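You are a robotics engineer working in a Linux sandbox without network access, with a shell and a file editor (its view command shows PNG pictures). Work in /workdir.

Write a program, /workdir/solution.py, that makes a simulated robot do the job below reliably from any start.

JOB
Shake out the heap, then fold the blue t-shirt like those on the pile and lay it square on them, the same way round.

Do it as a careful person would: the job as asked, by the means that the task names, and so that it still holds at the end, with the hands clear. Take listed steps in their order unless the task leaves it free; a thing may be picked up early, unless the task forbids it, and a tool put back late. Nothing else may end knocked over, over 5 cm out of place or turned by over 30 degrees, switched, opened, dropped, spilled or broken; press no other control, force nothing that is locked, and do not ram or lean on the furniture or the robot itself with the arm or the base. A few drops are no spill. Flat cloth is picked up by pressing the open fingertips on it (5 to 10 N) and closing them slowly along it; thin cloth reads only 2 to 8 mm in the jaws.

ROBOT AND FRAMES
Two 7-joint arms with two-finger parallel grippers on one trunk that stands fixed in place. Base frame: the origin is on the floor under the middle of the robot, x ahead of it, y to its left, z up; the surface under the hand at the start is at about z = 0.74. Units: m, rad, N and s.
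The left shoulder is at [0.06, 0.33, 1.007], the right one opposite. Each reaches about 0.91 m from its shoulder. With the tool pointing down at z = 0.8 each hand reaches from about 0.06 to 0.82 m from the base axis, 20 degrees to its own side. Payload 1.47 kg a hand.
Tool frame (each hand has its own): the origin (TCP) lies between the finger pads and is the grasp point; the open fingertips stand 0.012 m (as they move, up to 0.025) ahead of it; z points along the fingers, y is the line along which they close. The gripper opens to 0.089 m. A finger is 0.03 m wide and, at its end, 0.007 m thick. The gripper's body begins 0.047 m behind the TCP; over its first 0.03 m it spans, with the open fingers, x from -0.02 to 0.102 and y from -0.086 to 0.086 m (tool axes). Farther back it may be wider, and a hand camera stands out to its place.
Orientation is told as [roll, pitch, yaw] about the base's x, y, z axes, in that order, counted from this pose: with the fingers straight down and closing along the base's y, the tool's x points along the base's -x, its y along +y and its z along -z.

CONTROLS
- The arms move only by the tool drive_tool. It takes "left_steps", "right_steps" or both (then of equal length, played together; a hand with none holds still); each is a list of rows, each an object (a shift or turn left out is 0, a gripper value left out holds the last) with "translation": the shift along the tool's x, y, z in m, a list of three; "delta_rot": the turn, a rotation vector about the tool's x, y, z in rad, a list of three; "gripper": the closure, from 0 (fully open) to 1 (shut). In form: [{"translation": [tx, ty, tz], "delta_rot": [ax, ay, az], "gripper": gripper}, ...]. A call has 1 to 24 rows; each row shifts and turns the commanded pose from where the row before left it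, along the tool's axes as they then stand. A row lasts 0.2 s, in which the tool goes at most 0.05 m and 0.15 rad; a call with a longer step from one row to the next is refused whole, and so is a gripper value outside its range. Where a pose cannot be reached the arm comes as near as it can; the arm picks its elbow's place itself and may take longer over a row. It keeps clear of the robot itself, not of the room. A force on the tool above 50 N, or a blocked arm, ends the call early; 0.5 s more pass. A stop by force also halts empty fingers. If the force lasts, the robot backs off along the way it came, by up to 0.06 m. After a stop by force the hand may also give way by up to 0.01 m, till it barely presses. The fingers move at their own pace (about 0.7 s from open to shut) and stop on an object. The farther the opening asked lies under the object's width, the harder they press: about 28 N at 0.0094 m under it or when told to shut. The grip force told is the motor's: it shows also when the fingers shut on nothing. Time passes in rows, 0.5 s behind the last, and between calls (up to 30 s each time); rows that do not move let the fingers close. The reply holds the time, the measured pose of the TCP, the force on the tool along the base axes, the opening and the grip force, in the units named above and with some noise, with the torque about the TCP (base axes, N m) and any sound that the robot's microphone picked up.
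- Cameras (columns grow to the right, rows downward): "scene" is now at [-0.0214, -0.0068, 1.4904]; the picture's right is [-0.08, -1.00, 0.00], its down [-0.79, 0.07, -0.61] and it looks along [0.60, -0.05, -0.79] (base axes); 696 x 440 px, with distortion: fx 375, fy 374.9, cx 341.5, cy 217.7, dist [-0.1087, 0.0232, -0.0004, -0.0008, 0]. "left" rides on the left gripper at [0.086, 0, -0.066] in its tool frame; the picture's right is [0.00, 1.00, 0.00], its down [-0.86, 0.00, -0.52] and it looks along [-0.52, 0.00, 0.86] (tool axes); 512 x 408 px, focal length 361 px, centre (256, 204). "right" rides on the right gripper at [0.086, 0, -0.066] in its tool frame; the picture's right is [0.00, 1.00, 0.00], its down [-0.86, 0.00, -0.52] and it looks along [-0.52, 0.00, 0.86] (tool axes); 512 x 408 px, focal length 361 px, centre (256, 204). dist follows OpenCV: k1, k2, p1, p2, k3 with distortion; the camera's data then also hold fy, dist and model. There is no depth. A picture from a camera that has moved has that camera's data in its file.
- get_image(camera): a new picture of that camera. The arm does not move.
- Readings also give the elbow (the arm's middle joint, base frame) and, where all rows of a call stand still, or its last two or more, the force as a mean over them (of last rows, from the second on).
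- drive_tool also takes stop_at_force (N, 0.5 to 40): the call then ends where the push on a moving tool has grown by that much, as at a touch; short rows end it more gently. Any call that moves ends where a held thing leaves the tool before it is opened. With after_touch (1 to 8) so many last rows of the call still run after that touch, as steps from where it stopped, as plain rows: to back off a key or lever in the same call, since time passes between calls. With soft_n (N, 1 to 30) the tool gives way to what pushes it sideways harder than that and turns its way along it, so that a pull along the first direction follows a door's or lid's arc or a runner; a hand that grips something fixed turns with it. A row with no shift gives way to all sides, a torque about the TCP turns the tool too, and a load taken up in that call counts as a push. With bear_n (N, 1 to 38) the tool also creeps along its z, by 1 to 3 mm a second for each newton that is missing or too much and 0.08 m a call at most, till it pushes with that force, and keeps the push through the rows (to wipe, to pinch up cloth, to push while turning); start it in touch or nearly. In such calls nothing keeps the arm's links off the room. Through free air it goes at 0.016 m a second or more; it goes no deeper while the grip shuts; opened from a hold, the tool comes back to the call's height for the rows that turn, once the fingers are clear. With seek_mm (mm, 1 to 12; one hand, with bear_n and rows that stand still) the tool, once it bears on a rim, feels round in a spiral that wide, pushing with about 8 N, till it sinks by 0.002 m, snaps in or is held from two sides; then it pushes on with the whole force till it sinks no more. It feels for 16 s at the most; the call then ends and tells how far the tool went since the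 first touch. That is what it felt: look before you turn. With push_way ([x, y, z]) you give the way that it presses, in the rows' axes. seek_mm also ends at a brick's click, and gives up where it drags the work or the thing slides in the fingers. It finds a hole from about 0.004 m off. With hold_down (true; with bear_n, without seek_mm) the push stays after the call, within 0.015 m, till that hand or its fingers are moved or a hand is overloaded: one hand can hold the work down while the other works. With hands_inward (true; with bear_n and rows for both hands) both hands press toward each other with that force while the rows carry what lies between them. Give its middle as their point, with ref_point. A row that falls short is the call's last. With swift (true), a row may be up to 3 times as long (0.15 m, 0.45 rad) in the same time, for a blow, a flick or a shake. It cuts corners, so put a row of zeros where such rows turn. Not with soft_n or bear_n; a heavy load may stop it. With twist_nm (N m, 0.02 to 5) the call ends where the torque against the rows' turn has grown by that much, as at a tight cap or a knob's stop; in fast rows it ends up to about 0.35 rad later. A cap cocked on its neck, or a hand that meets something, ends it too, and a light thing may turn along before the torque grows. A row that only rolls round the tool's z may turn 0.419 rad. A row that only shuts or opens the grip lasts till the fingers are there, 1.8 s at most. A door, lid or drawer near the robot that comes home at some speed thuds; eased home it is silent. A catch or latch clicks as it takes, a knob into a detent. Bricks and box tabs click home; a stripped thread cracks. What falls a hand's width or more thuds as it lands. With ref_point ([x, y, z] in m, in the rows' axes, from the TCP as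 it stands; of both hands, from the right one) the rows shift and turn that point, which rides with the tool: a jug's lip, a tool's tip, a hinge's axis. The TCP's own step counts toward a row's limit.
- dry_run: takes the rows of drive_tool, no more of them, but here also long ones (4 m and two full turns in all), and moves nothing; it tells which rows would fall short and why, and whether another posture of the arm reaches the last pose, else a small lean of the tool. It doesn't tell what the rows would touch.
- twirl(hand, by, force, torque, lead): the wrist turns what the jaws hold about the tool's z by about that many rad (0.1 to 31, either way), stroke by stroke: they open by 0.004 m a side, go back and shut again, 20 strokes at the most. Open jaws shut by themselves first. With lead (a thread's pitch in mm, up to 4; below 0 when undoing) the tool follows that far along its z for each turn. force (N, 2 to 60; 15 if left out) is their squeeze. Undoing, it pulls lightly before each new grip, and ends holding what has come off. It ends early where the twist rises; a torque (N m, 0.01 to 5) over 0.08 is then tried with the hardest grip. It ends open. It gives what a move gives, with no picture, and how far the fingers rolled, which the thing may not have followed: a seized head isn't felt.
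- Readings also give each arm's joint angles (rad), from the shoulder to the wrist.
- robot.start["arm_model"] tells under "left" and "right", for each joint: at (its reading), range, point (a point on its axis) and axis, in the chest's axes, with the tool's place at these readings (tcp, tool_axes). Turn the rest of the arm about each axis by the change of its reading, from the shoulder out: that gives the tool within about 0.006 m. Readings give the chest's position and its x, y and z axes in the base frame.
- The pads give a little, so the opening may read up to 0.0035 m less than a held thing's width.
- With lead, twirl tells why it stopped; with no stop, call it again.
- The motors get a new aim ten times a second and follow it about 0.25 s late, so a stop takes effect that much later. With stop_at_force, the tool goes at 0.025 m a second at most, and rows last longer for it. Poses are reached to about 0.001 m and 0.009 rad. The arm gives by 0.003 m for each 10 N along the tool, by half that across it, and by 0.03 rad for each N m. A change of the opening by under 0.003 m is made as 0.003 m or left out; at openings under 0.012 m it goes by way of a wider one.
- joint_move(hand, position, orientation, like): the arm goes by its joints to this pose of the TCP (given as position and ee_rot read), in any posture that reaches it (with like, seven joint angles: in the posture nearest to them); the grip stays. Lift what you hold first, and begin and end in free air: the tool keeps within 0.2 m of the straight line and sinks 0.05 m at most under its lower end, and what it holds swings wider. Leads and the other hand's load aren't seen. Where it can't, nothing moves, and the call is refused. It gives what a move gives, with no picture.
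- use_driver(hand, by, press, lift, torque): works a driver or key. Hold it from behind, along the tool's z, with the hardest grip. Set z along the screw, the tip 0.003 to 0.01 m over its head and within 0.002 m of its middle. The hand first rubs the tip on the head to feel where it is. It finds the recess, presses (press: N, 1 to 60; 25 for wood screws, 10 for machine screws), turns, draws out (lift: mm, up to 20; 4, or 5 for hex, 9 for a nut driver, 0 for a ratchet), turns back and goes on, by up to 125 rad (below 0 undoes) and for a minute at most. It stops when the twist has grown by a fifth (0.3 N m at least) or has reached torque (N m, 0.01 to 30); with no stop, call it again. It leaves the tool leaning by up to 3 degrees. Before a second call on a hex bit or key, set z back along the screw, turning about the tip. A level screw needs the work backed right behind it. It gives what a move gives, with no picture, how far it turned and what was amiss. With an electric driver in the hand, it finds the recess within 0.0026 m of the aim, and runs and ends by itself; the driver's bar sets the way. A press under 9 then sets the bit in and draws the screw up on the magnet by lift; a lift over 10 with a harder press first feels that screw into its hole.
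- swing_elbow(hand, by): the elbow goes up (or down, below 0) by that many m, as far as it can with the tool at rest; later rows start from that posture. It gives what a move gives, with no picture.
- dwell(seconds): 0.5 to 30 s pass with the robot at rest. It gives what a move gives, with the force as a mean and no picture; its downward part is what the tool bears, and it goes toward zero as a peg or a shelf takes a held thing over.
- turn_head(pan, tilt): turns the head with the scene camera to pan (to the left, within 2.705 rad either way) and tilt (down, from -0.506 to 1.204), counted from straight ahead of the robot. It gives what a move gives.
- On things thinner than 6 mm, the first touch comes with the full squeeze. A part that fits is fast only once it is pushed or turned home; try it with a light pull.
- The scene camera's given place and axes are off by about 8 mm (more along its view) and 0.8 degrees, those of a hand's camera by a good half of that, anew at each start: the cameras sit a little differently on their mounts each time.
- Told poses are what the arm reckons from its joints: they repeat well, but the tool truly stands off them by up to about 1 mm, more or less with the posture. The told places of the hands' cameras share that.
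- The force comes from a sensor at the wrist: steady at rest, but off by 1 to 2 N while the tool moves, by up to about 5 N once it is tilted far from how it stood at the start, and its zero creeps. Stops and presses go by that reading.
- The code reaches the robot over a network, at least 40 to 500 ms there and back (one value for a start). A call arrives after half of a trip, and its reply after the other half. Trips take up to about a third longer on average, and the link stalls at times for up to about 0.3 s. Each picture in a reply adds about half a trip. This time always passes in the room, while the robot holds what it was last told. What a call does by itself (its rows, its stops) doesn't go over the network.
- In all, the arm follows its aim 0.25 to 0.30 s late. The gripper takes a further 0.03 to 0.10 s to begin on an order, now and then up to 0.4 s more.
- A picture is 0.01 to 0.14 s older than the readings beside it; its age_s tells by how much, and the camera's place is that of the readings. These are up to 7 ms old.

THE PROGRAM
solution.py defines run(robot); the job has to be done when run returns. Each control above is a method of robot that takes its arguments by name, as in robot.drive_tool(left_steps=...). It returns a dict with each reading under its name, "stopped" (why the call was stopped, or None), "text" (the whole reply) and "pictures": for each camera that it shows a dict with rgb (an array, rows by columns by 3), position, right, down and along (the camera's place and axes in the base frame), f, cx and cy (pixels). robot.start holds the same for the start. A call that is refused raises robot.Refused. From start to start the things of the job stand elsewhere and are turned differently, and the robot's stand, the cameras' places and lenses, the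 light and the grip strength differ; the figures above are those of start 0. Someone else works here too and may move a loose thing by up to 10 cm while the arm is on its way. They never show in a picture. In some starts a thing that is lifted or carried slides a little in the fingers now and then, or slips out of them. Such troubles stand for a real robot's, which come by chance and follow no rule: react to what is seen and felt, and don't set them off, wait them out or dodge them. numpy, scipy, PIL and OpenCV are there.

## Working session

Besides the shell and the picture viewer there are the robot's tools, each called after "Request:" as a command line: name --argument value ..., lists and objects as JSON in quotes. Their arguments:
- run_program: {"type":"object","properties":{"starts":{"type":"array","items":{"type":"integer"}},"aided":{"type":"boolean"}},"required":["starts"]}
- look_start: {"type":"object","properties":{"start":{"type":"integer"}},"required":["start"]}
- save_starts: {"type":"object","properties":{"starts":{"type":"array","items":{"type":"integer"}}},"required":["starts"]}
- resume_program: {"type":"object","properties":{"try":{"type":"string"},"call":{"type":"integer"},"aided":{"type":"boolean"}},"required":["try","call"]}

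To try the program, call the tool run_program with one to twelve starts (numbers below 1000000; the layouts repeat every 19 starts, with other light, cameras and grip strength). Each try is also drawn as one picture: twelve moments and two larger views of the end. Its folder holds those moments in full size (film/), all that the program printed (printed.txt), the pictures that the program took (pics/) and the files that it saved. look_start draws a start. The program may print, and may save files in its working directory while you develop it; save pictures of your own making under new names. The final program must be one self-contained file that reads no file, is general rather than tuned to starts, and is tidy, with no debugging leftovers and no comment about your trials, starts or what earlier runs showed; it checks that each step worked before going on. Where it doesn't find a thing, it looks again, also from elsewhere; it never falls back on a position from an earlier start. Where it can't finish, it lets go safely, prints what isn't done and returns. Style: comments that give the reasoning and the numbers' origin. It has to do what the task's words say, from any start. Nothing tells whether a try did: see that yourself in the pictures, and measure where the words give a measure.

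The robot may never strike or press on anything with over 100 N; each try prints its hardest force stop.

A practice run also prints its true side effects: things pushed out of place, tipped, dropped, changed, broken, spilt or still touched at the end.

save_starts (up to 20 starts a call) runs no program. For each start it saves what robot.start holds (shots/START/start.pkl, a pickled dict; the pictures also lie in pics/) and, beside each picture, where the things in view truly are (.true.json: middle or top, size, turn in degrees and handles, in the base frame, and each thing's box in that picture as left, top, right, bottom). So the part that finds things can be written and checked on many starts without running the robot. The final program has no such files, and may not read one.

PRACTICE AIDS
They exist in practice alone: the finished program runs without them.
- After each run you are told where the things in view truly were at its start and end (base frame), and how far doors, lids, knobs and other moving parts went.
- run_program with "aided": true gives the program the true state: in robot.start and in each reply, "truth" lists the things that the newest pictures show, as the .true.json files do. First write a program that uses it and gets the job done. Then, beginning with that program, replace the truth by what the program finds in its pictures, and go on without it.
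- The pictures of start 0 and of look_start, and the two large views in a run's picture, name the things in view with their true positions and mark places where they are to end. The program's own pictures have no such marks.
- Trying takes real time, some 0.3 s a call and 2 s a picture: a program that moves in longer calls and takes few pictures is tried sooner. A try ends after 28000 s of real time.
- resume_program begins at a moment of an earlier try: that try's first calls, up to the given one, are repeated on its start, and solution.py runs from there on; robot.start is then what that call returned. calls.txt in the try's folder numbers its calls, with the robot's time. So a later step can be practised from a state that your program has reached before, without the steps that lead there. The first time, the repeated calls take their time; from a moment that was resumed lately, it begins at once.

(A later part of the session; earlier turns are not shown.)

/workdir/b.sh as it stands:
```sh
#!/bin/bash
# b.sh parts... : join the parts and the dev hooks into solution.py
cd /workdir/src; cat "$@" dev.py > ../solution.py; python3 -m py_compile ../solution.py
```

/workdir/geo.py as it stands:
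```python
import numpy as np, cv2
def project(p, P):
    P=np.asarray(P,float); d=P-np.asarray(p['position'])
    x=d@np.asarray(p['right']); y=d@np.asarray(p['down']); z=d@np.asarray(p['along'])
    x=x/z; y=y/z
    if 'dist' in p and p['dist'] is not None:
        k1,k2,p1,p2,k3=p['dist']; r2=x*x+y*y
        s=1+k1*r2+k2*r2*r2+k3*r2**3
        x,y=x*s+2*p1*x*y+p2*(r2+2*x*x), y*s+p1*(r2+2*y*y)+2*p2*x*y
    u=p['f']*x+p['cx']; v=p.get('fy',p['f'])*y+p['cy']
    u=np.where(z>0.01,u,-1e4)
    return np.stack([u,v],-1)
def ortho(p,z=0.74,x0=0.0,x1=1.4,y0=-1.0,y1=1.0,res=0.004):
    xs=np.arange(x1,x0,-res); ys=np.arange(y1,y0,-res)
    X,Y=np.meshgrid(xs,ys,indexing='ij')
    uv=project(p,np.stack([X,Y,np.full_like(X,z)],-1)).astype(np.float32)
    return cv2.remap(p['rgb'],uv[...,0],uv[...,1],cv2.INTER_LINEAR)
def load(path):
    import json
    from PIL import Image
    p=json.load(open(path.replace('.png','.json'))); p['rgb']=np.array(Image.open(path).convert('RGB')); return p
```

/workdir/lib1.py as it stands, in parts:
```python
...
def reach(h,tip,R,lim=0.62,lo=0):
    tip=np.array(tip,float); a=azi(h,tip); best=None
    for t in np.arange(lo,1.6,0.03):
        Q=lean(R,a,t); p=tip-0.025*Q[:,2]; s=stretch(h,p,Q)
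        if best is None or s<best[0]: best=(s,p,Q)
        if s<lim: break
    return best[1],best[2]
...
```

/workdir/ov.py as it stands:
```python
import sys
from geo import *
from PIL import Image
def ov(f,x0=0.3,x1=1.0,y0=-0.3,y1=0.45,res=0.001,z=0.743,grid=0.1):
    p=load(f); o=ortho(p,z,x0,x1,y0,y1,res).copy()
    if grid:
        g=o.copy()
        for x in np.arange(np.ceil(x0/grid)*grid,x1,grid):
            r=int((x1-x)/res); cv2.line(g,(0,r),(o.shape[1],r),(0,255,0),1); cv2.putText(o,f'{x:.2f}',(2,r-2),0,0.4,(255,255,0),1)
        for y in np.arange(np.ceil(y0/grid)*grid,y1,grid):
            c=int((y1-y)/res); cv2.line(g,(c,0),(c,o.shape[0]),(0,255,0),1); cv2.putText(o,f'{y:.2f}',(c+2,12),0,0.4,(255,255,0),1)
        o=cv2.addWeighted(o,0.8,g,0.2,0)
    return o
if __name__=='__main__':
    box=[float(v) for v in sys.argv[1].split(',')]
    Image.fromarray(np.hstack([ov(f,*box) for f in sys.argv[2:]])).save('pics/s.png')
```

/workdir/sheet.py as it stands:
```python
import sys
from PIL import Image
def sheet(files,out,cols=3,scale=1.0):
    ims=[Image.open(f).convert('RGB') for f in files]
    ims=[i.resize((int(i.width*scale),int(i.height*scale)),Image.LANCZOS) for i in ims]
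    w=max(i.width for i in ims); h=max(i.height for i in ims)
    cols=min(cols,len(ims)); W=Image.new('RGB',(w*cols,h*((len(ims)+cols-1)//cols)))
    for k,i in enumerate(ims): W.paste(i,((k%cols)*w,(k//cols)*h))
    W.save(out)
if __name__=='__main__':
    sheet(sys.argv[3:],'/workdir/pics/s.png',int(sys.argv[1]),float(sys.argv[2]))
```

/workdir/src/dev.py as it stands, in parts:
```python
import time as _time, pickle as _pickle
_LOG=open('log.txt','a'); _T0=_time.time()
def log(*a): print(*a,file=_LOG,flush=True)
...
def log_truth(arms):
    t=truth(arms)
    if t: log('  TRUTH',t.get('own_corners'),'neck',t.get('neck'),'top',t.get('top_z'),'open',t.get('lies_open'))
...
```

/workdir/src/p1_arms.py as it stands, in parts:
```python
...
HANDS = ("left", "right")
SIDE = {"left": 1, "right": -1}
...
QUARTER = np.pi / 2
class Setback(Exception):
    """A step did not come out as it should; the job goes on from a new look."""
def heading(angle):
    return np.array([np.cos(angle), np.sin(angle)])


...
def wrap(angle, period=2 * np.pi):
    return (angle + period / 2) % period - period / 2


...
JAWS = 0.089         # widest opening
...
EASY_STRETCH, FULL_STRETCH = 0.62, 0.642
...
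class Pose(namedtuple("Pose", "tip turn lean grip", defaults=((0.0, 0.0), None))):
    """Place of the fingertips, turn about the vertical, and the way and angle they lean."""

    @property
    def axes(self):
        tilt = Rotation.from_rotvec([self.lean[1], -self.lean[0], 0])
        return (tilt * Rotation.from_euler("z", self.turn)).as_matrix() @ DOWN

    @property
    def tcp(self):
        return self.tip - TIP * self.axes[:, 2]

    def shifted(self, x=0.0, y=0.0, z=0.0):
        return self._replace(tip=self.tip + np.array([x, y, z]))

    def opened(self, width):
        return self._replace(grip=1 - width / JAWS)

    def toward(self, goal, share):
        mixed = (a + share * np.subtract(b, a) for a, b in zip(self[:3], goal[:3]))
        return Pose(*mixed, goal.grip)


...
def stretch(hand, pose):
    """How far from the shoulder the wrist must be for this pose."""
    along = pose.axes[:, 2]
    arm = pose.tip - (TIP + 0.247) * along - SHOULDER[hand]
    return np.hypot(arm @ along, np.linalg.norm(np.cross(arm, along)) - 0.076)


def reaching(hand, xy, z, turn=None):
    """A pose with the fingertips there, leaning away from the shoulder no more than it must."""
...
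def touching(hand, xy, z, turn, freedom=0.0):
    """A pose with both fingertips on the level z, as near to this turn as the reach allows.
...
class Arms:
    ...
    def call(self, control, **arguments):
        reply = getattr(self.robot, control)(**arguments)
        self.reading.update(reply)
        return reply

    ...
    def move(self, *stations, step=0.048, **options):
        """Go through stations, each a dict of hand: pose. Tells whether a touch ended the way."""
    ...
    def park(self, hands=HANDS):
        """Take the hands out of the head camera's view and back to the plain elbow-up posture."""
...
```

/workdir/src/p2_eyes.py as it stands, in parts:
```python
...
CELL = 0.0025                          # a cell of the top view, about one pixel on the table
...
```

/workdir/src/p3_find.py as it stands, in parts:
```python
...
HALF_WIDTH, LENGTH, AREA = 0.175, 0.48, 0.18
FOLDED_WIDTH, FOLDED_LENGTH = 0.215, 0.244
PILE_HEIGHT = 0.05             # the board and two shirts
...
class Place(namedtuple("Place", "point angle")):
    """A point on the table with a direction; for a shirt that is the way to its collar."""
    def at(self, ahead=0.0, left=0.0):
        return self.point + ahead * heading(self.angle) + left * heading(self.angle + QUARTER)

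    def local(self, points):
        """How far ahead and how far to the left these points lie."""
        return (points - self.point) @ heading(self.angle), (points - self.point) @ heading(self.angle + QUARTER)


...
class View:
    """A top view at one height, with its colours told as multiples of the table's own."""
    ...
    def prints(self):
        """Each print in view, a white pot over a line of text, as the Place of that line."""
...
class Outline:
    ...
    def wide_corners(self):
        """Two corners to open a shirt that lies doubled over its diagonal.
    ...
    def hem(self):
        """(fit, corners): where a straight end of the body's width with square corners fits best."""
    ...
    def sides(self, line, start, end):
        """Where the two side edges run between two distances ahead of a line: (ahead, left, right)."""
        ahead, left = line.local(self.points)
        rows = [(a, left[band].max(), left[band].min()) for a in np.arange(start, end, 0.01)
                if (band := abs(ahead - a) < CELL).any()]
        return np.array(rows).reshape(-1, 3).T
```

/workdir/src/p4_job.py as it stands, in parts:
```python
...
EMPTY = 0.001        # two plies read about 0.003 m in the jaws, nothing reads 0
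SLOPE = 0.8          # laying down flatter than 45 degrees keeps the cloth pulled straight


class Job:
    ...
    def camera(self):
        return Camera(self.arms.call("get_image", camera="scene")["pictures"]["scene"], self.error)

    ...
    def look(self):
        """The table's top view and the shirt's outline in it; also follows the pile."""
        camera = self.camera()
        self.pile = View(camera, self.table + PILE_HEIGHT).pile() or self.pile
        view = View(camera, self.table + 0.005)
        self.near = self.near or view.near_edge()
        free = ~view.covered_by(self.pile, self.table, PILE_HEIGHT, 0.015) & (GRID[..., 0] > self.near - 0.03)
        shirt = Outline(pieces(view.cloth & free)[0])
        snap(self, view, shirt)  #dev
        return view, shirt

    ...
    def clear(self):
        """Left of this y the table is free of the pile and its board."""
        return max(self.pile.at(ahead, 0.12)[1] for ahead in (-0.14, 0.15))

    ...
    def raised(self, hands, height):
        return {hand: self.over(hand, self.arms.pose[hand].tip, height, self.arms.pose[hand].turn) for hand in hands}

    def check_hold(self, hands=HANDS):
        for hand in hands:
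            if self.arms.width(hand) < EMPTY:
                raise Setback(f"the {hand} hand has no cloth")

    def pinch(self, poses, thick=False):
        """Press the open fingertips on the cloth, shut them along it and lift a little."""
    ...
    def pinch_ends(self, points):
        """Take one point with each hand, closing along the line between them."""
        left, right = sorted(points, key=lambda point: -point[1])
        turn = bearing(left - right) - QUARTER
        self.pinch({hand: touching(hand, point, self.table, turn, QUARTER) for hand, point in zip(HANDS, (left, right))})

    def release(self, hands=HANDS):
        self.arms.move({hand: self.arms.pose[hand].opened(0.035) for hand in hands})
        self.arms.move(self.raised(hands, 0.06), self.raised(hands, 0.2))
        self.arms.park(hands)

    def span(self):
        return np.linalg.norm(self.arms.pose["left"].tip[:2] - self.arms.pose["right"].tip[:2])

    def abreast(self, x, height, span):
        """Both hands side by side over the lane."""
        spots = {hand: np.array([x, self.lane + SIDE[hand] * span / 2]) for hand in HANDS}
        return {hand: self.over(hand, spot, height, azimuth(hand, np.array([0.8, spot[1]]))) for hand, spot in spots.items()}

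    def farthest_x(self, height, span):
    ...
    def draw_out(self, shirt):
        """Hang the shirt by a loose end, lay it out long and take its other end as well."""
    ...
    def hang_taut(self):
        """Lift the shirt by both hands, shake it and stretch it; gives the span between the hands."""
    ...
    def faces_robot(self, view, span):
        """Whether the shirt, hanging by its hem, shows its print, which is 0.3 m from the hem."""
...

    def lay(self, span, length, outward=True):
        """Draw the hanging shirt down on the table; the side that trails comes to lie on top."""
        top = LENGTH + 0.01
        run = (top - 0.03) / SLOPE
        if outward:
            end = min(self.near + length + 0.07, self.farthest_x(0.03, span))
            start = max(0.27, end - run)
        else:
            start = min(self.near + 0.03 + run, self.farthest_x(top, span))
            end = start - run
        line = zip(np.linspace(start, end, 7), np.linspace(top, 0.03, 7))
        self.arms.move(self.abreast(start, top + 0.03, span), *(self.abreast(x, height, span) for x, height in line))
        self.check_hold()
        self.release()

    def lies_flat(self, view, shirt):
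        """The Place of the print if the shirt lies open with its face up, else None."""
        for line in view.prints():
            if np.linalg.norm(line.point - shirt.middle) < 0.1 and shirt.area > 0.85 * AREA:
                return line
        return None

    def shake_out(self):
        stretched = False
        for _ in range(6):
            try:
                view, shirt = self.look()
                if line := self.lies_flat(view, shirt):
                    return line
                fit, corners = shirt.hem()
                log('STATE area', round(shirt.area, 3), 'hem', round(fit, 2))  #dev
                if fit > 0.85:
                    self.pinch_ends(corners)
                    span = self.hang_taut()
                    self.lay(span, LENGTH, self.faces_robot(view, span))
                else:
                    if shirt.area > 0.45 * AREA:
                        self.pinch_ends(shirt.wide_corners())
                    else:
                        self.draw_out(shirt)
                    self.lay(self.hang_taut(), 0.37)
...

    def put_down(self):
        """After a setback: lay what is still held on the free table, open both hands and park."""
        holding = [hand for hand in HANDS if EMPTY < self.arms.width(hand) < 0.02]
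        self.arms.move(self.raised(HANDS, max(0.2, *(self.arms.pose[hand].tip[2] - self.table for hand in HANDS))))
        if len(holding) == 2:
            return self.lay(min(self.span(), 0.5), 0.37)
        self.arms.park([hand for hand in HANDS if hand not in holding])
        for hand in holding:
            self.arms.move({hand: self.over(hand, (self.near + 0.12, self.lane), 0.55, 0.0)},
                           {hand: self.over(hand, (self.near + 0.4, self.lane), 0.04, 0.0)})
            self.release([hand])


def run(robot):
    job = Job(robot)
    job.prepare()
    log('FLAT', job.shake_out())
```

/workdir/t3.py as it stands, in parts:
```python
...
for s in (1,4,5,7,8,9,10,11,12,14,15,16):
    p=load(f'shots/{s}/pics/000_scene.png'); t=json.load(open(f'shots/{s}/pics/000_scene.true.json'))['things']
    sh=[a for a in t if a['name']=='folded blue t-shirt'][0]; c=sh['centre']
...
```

View /workdir/pics/s1.png

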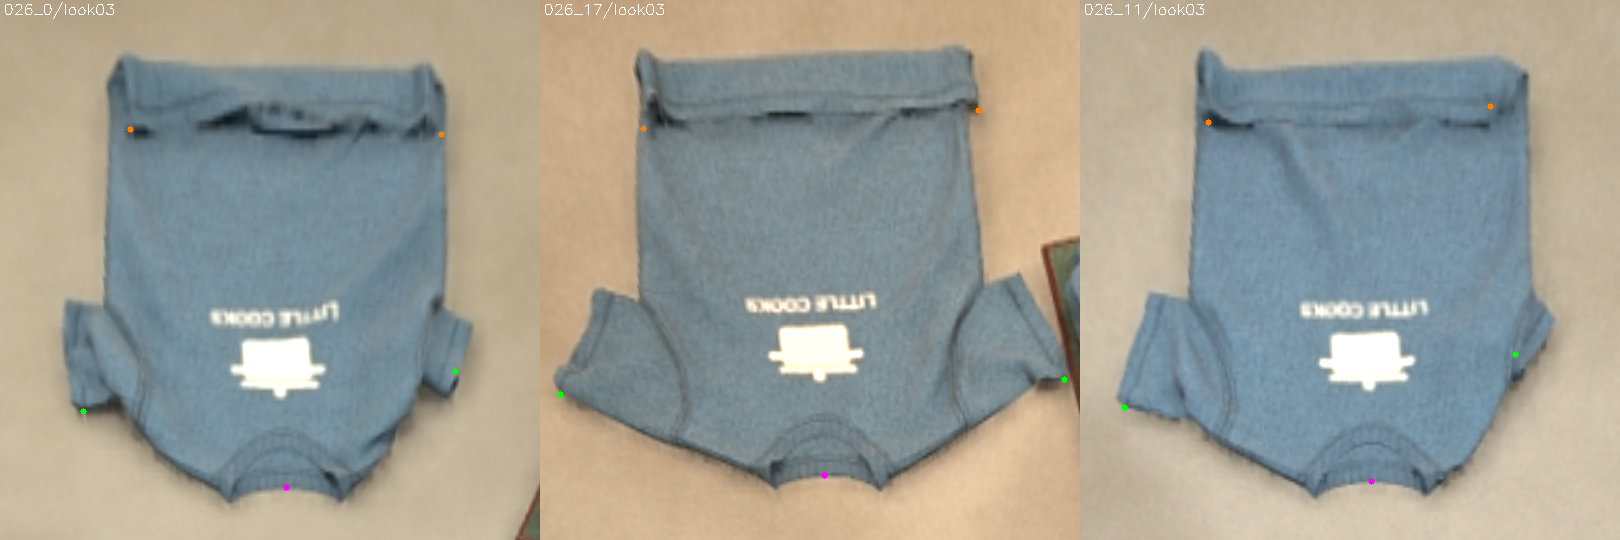

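View /workdir/pics/s.png

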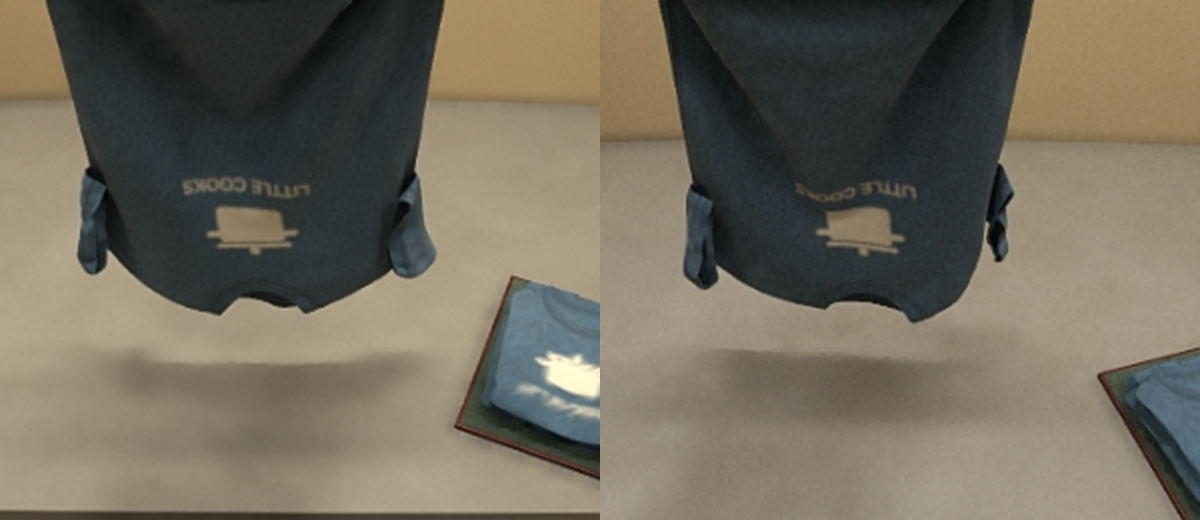

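```bash
cd /workdir; ls runs/020_start0/pics/*png runs/023_start0/pics/*png; python3 ov.py 0.3,0.87,-0.25,0.2,0.001 $(ls runs/023_start0/pics/*scene.png | head -1); cp pics/s.png pics/a.png; python3 sheet.py 4 0.8 pics/a.png $(ls runs/023_start0/pics/*.png | tail -3); cat $(find runs/023_start0 -name log.txt) | cut -c1-220 | head -24
```

```text
runs/020_start0/pics/066_scene.png
runs/020_start0/pics/076_scene.png
runs/020_start0/pics/081_scene.png
runs/020_start0/pics/084_scene.png
runs/020_start0/pics/089_scene.png
runs/023_start0/pics/078_scene.png
runs/023_start0/pics/083_scene.png
runs/023_start0/pics/089_scene.png
runs/023_start0/pics/091_right.png
  t=111.9/8 l [0.6837, 0.108, 0.769] e [-1 -2  2] F [-0.1, 0.0, 4.4] w 0.04
  t=111.9/8 r [0.6864, -0.0819, 0.7685] e [2 1 3] F [-1.0, 0.4, 5.4] w 0.04
  t=113.0/19 l [0.6842, 0.1078, 0.7708] e [ 0 -2  3] F [0.0, -0.2, 5.4] w 0.0072
  t=113.0/19 r [0.6865, -0.0818, 0.7697] e [2 1 3] F [0.3, 1.0, 4.7] w 0.0065
  t=117.2/60 l [0.4985, -0.0049, 1.1858] e [-1  1  1] F [0.4, -0.2, -0.4] w 0.0067
  t=117.2/60 r [0.5579, -0.1917, 1.1845] e [-1  1  0] F [0.0, 1.1, 0.1] w 0.006
  t=121.7/104 l [0.386, -0.4579, 0.9581] e [-1  1  2] F [3.2, -0.6, -0.4] w 0.0065
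  t=121.7/104 r [0.574, -0.5526, 0.9646] e [0 0 0] F [-2.5, 1.7, 0.6] w 0.0056
   TRUTH [[0.572, -0.539, 0.875], [0.59, -0.415, 0.8], [0.558, -0.333, 0.792], [0.524, -0.502, 0.806]] neck [0.59, -0.569, 0.845] top 0.963 open 0.22 corners [[0.39, -0.402, 0.791], [0.374, -0.499, 0.892], [0.6, -0.588, 
  t=124.5/132 l [0.4944, -0.2306, 0.8416] e [-2  0  2] F [1.6, -0.1, 0.3] w 0.0065
  t=124.5/132 r [0.6793, -0.3085, 0.8405] e [2 1 0] F [-1.9, 0.4, -0.1] w 0.0056
  t=126.4/152 l [0.4946, -0.2311, 0.8406] e [-2  0  1] F [0.3, 0.3, 0.2] w 0.0264
  t=126.4/152 r [0.6787, -0.3093, 0.841] e [1 0 1] F [0.2, 0.2, 0.1] w 0.0264
  t=129.7/171 l [0.4492, 0.3009, 1.0] e [-1  1  0] F [0.1, 0.1, -0.6] w 0.0264
  t=129.7/171 r [0.4503, -0.6598, 1.0501] e [0 0 0] F [0.5, 0.0, -0.4] w 0.0264
   TRUTH [[0.652, -0.352, 0.792], [0.594, -0.407, 0.792], [0.559, -0.331, 0.791], [0.575, -0.391, 0.796]] neck [0.665, -0.404, 0.792] top 0.82 open 0.32 corners [[0.384, -0.395, 0.802], [0.604, -0.489, 0.805], [0.699, -0
  t=131.9/176 r [0.4992, -0.359, 1.0989] e [-1  1 -1] F [0.0, 0.2, 0.2] w 0.0883
```

View /workdir/pics/s.png

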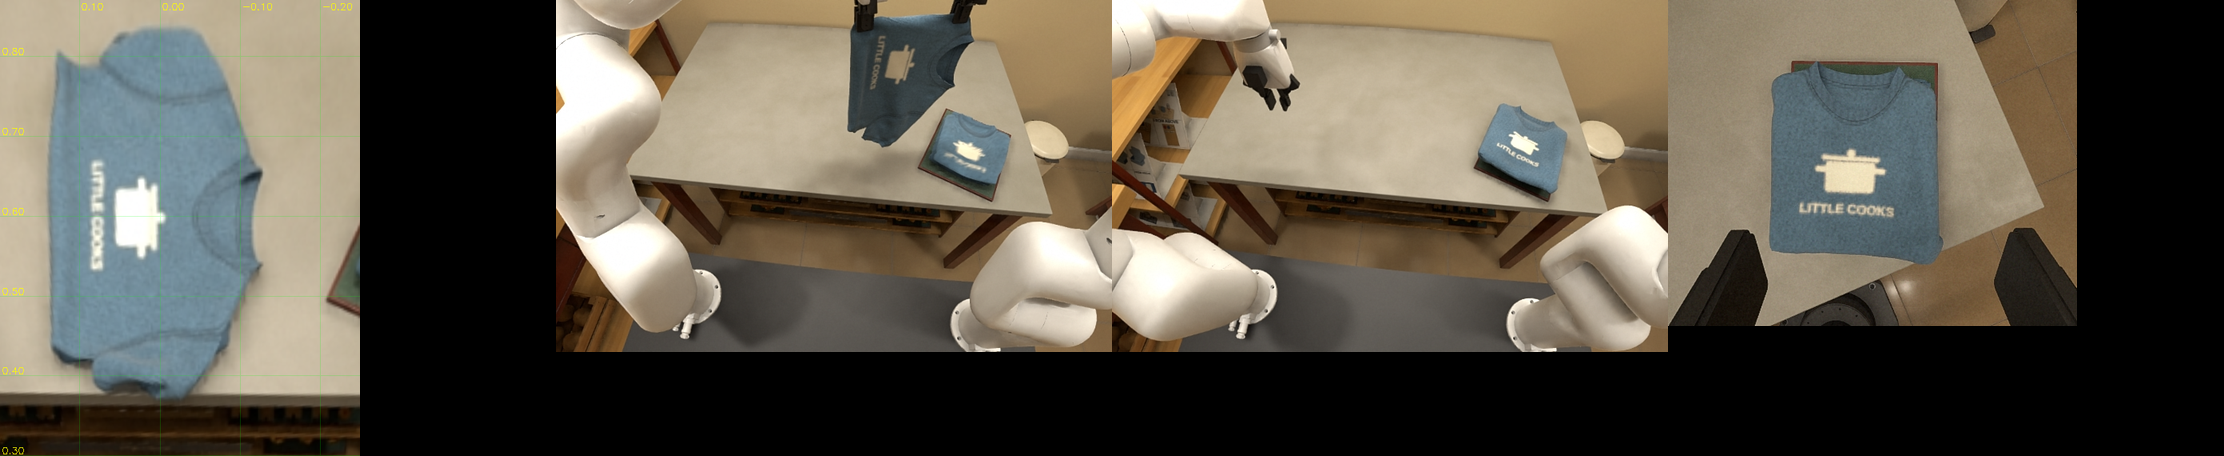

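```bash
cd /workdir/src; python3 - <<'E'
s=open('p4_job.py').read()
a=s.index("    def lay(self, span, length, outward=True):"); b=s.index("    def put_down(self):")
s=s[:a]+'''    def lay(self, span, length, outward=True):
        """Draw the hanging shirt down on the table; the side that trails comes to lie on top.

        It goes down at about 45 degrees and is then dragged, which pulls the last loop flat.
        """
        top, drag = 0.45, 0.12
        if outward:
            start, end = 0.27, min(max(self.near, 0.33) + length + drag, self.farthest_x(0.03, span))
        else:
            start = min(self.near + length + drag + 0.06, self.farthest_x(top, span))
            end, drag = start - length - drag - 0.04, -drag
        line = zip(np.linspace(start, end - drag, 6), np.linspace(top, 0.06, 6))
        self.arms.move(self.abreast(start, top + 0.05, span), *(self.abreast(x, height, span) for x, height in line),
                       self.abreast(end, 0.03, span))
        self.check_hold()
        self.release()

    def middle_line(self, view, shirt):
        """If the shirt lies open and face up: the Place of the crease that halves it. Else None."""
        for line in view.prints():
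            ahead, left, right = shirt.sides(line, -0.13, -0.02)
            log('  line', np.round(line.point, 3), round(np.degrees(line.angle), 1), 'W', np.round(left - right, 3))  #dev
            if len(ahead) < 11 or np.median(left - right) < 0.315 or shirt.area < 0.72 * AREA:
                continue
            slope, offset = np.polyfit(ahead + CREASE, (left + right) / 2, 1)
            log('  slope', round(np.degrees(slope), 1), 'offset', round(offset, 3))  #dev
            # Where the cloth lies sheared, text and sides disagree; the crease goes between them.
            if abs(slope) < 0.14 and abs(offset) < 0.02 and abs(np.cos(line.angle)) > 0.5:
                return Place(line.at(-CREASE, offset), line.angle + slope / 2)
        return None

    def shake_out(self, view, shirt):
        """One step toward a shirt that lies open and face up."""
        fit, corners = shirt.hem()
        log('STATE area', round(shirt.area, 3), 'hem', round(fit, 2))  #dev
        if fit > 0.85:
            self.pinch_ends(corners)
            span = self.hang_taut()
            self.lay(span, 0.44, self.faces_robot(view, span))
            return
        if shirt.area > 0.45 * AREA:
            self.pinch_ends(shirt.wide_corners())
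        else:
            self.draw_out(shirt)
        self.lay(self.hang_taut(), 0.32)

    # --- folding

    def carrying(self, place, offsets, z, turn):
        """Both hands at their offsets (ahead, left) from a place."""
        return {hand: reaching(hand, place.at(*offset), z, turn) for hand, offset in offsets.items()}

    def fold_in_half(self, crease):
        """Lift the shirt by its middle, so that it hangs doubled, and lay it with the collar to the right."""
        angle = wrap(crease.angle + QUARTER) - QUARTER
        side = np.sign(np.cos(angle))
        offsets = {hand: np.array([0, 0.15 * side * SIDE[hand]]) for hand in HANDS}
        self.pinch({hand: touching(hand, crease.at(*offset), self.table, angle + QUARTER)
                    for hand, offset in offsets.items()})
        offsets = {hand: 1.02 * offset for hand, offset in offsets.items()}      # just taut

        def bar(point, angle, height):
            return self.carrying(Place(point, angle), offsets, self.table + height, angle + QUARTER)

        start = np.array([max(self.near + 0.2, 0.52), max(self.clear + 0.02, -0.17)])
        self.arms.move(bar(crease.point, angle, 0.12), bar(crease.point, angle, 0.28),
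                       bar((crease.point + start) / 2, (angle - QUARTER) / 2, 0.29), bar(start, -QUARTER, 0.265))
        self.check_hold()
        log_truth(self.arms)  #dev
        # Both halves touch with their ends and are drawn flat; a hand that leans far stops higher.
        end = bar(start + (0, 0.28), -QUARTER, 0.015)
        end = {hand: pose.shifted(z=0.05 * max(0, np.linalg.norm(pose.lean) - 0.7)) for hand, pose in end.items()}
        self.arms.move(*(bar(start + (0, lead), -QUARTER, height) for lead, height in ((0.02, 0.235), (0.1, 0.18), (0.19, 0.1))),
                       end, step=0.035)
        self.check_hold()
        self.release()

    def halved(self, view, shirt):
        """If the shirt lies folded in half: the Place of the middle of its crease, and its length."""
        for line in view.prints():
            ahead, left = line.local(shirt.points)
            across = np.arange(-0.12, 0.121, 0.01)
            bands = [abs(left - spot) < CELL for spot in across]
            if not all(band.any() for band in bands):
                continue
            edge = np.array([ahead[band].min() for band in bands])
            slope, offset = np.polyfit(across, edge, 1)
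            length = ahead[abs(left) < 0.07].max() - offset
            log('  halved? slope', round(np.degrees(slope), 1), 'crease', round(offset, 3), 'len', round(length, 3), 'rough', round(np.std(edge - slope * across), 4), 'ang', round(np.degrees(line.angle), 1))  #dev
            if abs(slope) < 0.1 and -0.075 < offset < -0.025 and 0.225 < length < 0.275:
                return Place(line.at(offset, 0.003), line.angle - slope / 2), length
        return None

    def over_pile(self, pile, offsets, right, height):
        """The held fold so far right of the pile's left edge and so high over its top."""
        place = Place(pile.at(0, FOLDED_WIDTH / 2 - 0.012 - right), pile.angle)
        return self.carrying(place, offsets, self.table + PILE_HEIGHT + height, pile.angle)

    def lacking_reach(self):
        """How far to the left the pile must be for the left hand to reach over it."""
        for shift in np.arange(0, 0.35, 0.01):
            pile = Place(self.pile.at(0, shift), self.pile.angle)
            if stretch("left", self.over_pile(pile, {"left": (-0.1, 0)}, *SWEEP[-1])["left"]) < FULL_STRETCH:
                break
        return shift

    def slide_pile(self, shift):
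        """Push the board sideways (to the left above 0) with the right hand's open fingers."""
        side = np.sign(shift)
        turn = self.pile.angle - side * QUARTER      # the hand's camera faces away from the pile
        lean = -0.15 * heading(turn)                 # so that only the fingertips touch, and only the board

        def fingers(gap, height):
            # The board is 0.23 m wide and a finger 0.03 m; open fingertips end 0.013 m short of shut ones.
            spot = self.pile.at(0.004, 0.003 - side * (0.115 + 0.013 + gap))
            return {"right": Pose(np.array([*spot, self.table + height - 0.013]), turn, lean).opened(JAWS)}

        self.arms.move(fingers(0.03, 0.2), fingers(0.03, 0.07))
        if self.arms.move(fingers(0.03, 0.004), stop_at_force=5):
            raise Setback("something lies beside the board")
        self.arms.move(fingers(-abs(shift), 0.004), step=0.015)
        self.arms.move(fingers(0.03 - abs(shift), 0.004), fingers(0.04 - abs(shift), 0.2))
        self.arms.park(["right"])

    def fold_onto_pile(self, crease, length):
        """Lift the halved shirt by the line of its left fold and lay it on the pile in a zigzag.

        The left side hangs down behind that line. The right side touches first and is laid out
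        to the right; the hands then come back and lay the chest over it.
        """
        held = {"left": 0.018, "right": length - 0.045}      # at the crease and at the shoulder
        self.pinch({hand: touching(hand, crease.at(ahead, FOLDED_WIDTH / 2), self.table + 0.003, crease.angle)
                    for hand, ahead in held.items()})
        offsets = {hand: np.array([ahead - length / 2 - 0.001 * SIDE[hand], 0]) for hand, ahead in held.items()}
        line = crease.at(length / 2, FOLDED_WIDTH / 2)
        middle = crease.at(length / 2)
        halfway = (middle + self.pile.at(0, FOLDED_WIDTH / 2)) / 2
        self.arms.move(*(self.carrying(Place(point, angle), offsets, self.table + height, angle) for point, angle, height in (
            (0.7 * line + 0.3 * middle, crease.angle, 0.15), (middle, crease.angle, 0.33),
            (halfway, (crease.angle + self.pile.angle) / 2, 0.43))))
        self.check_hold()
        self.camera(); log_truth(self.arms)  #dev
        self.arms.move(*(self.over_pile(self.pile, offsets, *station) for station in SWEEP), step=0.04)
        self.arms.move(*(self.over_pile(self.pile, offsets, *station) for station in RETURN), step=0.035)
        self.check_hold()
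        self.release()

    def work(self):
        moved = 0
        for _ in range(6):
            try:
                view, shirt = self.look()
                if packet := self.halved(view, shirt):
                    if (shift := self.lacking_reach()) > 0:
                        log('PUSH', shift, self.pile)  #dev
                        self.slide_pile(shift + 0.015)
                        moved += shift + 0.015
                        view, shirt = self.look()
                        log('PUSHED', self.pile)  #dev
                        packet = self.halved(view, shirt)
                    self.fold_onto_pile(*packet)
                    break
                if crease := self.middle_line(view, shirt):
                    self.fold_in_half(crease)
                else:
                    self.shake_out(view, shirt)
            except Setback as setback:
                log('SETBACK', setback)  #dev
                self.put_down()
        final(self)  #dev
        if moved:
            self.slide_pile(-moved)
            self.pile = Place(self.pile.at(0, -moved), self.pile.angle)
            final(self)  #dev

'''+s[b:]
s=s.replace('''SLOPE = 0.8          # laying down flatter than 45 degrees keeps the cloth pulled straight
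''','''CREASE = 0.04        # the pile's shirts are halved this far under the line of text
# The held fold's way over the pile: (right of its left edge, over its top).
SWEEP = ((0, 0.38), (0.06, 0.36), (0.14, 0.285), (0.2, 0.225), (0.27, 0.15))
RETURN = ((0.2, 0.185), (0.12, 0.15), (0.005, 0.025))
''')
s=s.replace("log('FLAT', job.shake_out())","job.work()")
s=s.replace('''        self.arms.move({hand: self.arms.pose[hand].opened(0.035) for hand in hands})
        self.arms.move(self.raised(hands, 0.06), self.raised(hands, 0.2))''','''        self.arms.move({hand: self.arms.pose[hand].opened(0.03) for hand in hands})
        height = max(self.arms.pose[hand].tip[2] for hand in hands) - self.table
        self.arms.move(self.raised(hands, height + 0.05), self.raised(hands, height + 0.17))''')
s=s.replace('''        return max(self.pile.at(ahead, 0.12)[1] for ahead in (-0.14, 0.15))''','''        return max(self.pile.at(ahead, 0.12 + self.lacking_reach())[1] for ahead in (-0.14, 0.15))''')
s=s.replace('''        return np.linalg.norm(self.arms.pose["left"].tip[:2] - self.arms.pose["right"].tip[:2])''','''        return np.linalg.norm(self.arms.pose["left"].tip[:2] - self.arms.pose["right"].tip[:2])''')
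# the free lane is worked out once for each look
s=s.replace('''    @property
    def clear(self):
        """Left of this y the table is free of the pile and its board."""
        return max(self.pile.at(ahead, 0.12 + self.lacking_reach())[1] for ahead in (-0.14, 0.15))

    @property
    def lane(self):
        """The y along which the shirt is laid: as near to the robot's middle as the pile lets it."""
        return max(0.03, self.clear + 0.23)

''','')
s=s.replace('''        view = View(camera, self.table + 0.005)
''','''        # Left of `clear` the table stays free of the board, even once that is pushed into reach.
        edge = 0.12 + self.lacking_reach()
        self.clear = max(self.pile.at(ahead, edge)[1] for ahead in (-0.14, 0.15))
        self.lane = max(0.03, self.clear + 0.23)
        view = View(camera, self.table + 0.005)
''')
s=s.replace("self.lay(min(self.span(), 0.5), 0.37)","self.lay(min(self.span(), 0.5), 0.32)")
open('p4_job.py','w').write(s)
E
cat >> dev.py <<'E'
_NF=[0]
def final(job):
    cam=job.camera(); a=job.arms; log('FINAL'); log_truth(a)
    P=job.pile; turn=P.angle; lean=0.54*heading(turn)
    pose=Pose(np.array([*P.at(-0.045),job.table+0.36]),turn,lean).opened(JAWS)
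    try: a.move({'right':pose})
    except Setback as e: log('view',e)
    pic=a.call('get_image',camera='right')['pictures']['right']
    _pickle.dump(dict(pic=cam.picture,hand=pic,err=job.error,pile=tuple(job.pile),near=job.near,table=job.table,truth=a.reading.get('truth')),open(f'final{_NF[0]}.pkl','wb')); _NF[0]+=1
    a.park(['right'])
E
../b.sh p1_arms.py p2_eyes.py p3_find.py p4_job.py; cd ..; cat > t7.py <<'E'
import json,glob,numpy as np
src=open('solution.py').read(); exec(src.replace("open('log.txt','a')","open('/dev/null','a')"))
j=Job.__new__(Job); j.table=0.74
for s in range(19):
    t=[a for a in json.load(open(f'shots/{s}/pics/000_scene.true.json'))['things'] if a['name'].startswith('folded')][0]
    j.pile=Place(np.array(t['centre'][:2]),np.radians(t['yaw']+90)); sh=j.lacking_reach()
    P=Place(j.pile.at(0,sh),j.pile.angle)
    print(s,round(sh,2),[round(stretch(h,p),3) for st in SWEEP+RETURN for h,p in j.over_pile(P,{'left':(-0.1,0)},*st).items()],'clear',round(max(j.pile.at(a,0.12+sh)[1] for a in (-0.14,0.15)),2))
E
python3 t7.py | sed 's/np.float64//g'
```

```text
0 0.0 [(0.614), (0.619), (0.618), (0.618), (0.619), (0.617), (0.614), (0.613)] clear -0.2
1 0.0 [(0.616), (0.619), (0.614), (0.619), (0.615), (0.617), (0.615), (0.577)] clear -0.2
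2 0.04 [(0.612), (0.619), (0.614), (0.613), (0.635), (0.62), (0.615), (0.614)] clear -0.2
3 0.0 [(0.611), (0.61), (0.612), (0.614), (0.619), (0.612), (0.614), (0.584)] clear -0.15
4 0.0 [(0.615), (0.62), (0.618), (0.614), (0.62), (0.612), (0.618), (0.561)] clear -0.2
5 0.03 [(0.612), (0.609), (0.617), (0.617), (0.64), (0.617), (0.617), (0.614)] clear -0.26
6 0.19 [(0.62), (0.618), (0.616), (0.617), (0.641), (0.617), (0.616), (0.611)] clear -0.25
7 0.04 [(0.617), (0.616), (0.614), (0.615), (0.639), (0.615), (0.614), (0.607)] clear -0.18
8 0.0 [(0.615), (0.613), (0.61), (0.617), (0.626), (0.616), (0.62), (0.59)] clear -0.23
9 0.02 [(0.614), (0.615), (0.616), (0.617), (0.637), (0.617), (0.615), (0.589)] clear -0.21
10 0.0 [(0.614), (0.609), (0.613), (0.615), (0.618), (0.614), (0.613), (0.588)] clear -0.2
11 0.12 [(0.617), (0.619), (0.61), (0.613), (0.634), (0.62), (0.618), (0.579)] clear -0.16
12 0.0 [(0.613), (0.615), (0.617), (0.619), (0.64), (0.619), (0.615), (0.588)] clear -0.13
13 0.0 [(0.615), (0.611), (0.618), (0.617), (0.639), (0.617), (0.619), (0.618)] clear -0.24
14 0.0 [(0.619), (0.616), (0.61), (0.613), (0.609), (0.609), (0.593), (0.479)] clear -0.07
15 0.07 [(0.62), (0.611), (0.614), (0.617), (0.638), (0.616), (0.612), (0.583)] clear -0.14
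16 0.0 [(0.614), (0.611), (0.615), (0.614), (0.618), (0.612), (0.612), (0.545)] clear -0.22
17 0.0 [(0.616), (0.612), (0.612), (0.618), (0.619), (0.616), (0.609), (0.534)] clear -0.03
18 0.0 [(0.618), (0.612), (0.615), (0.618), (0.623), (0.617), (0.616), (0.607)] clear -0.21
```

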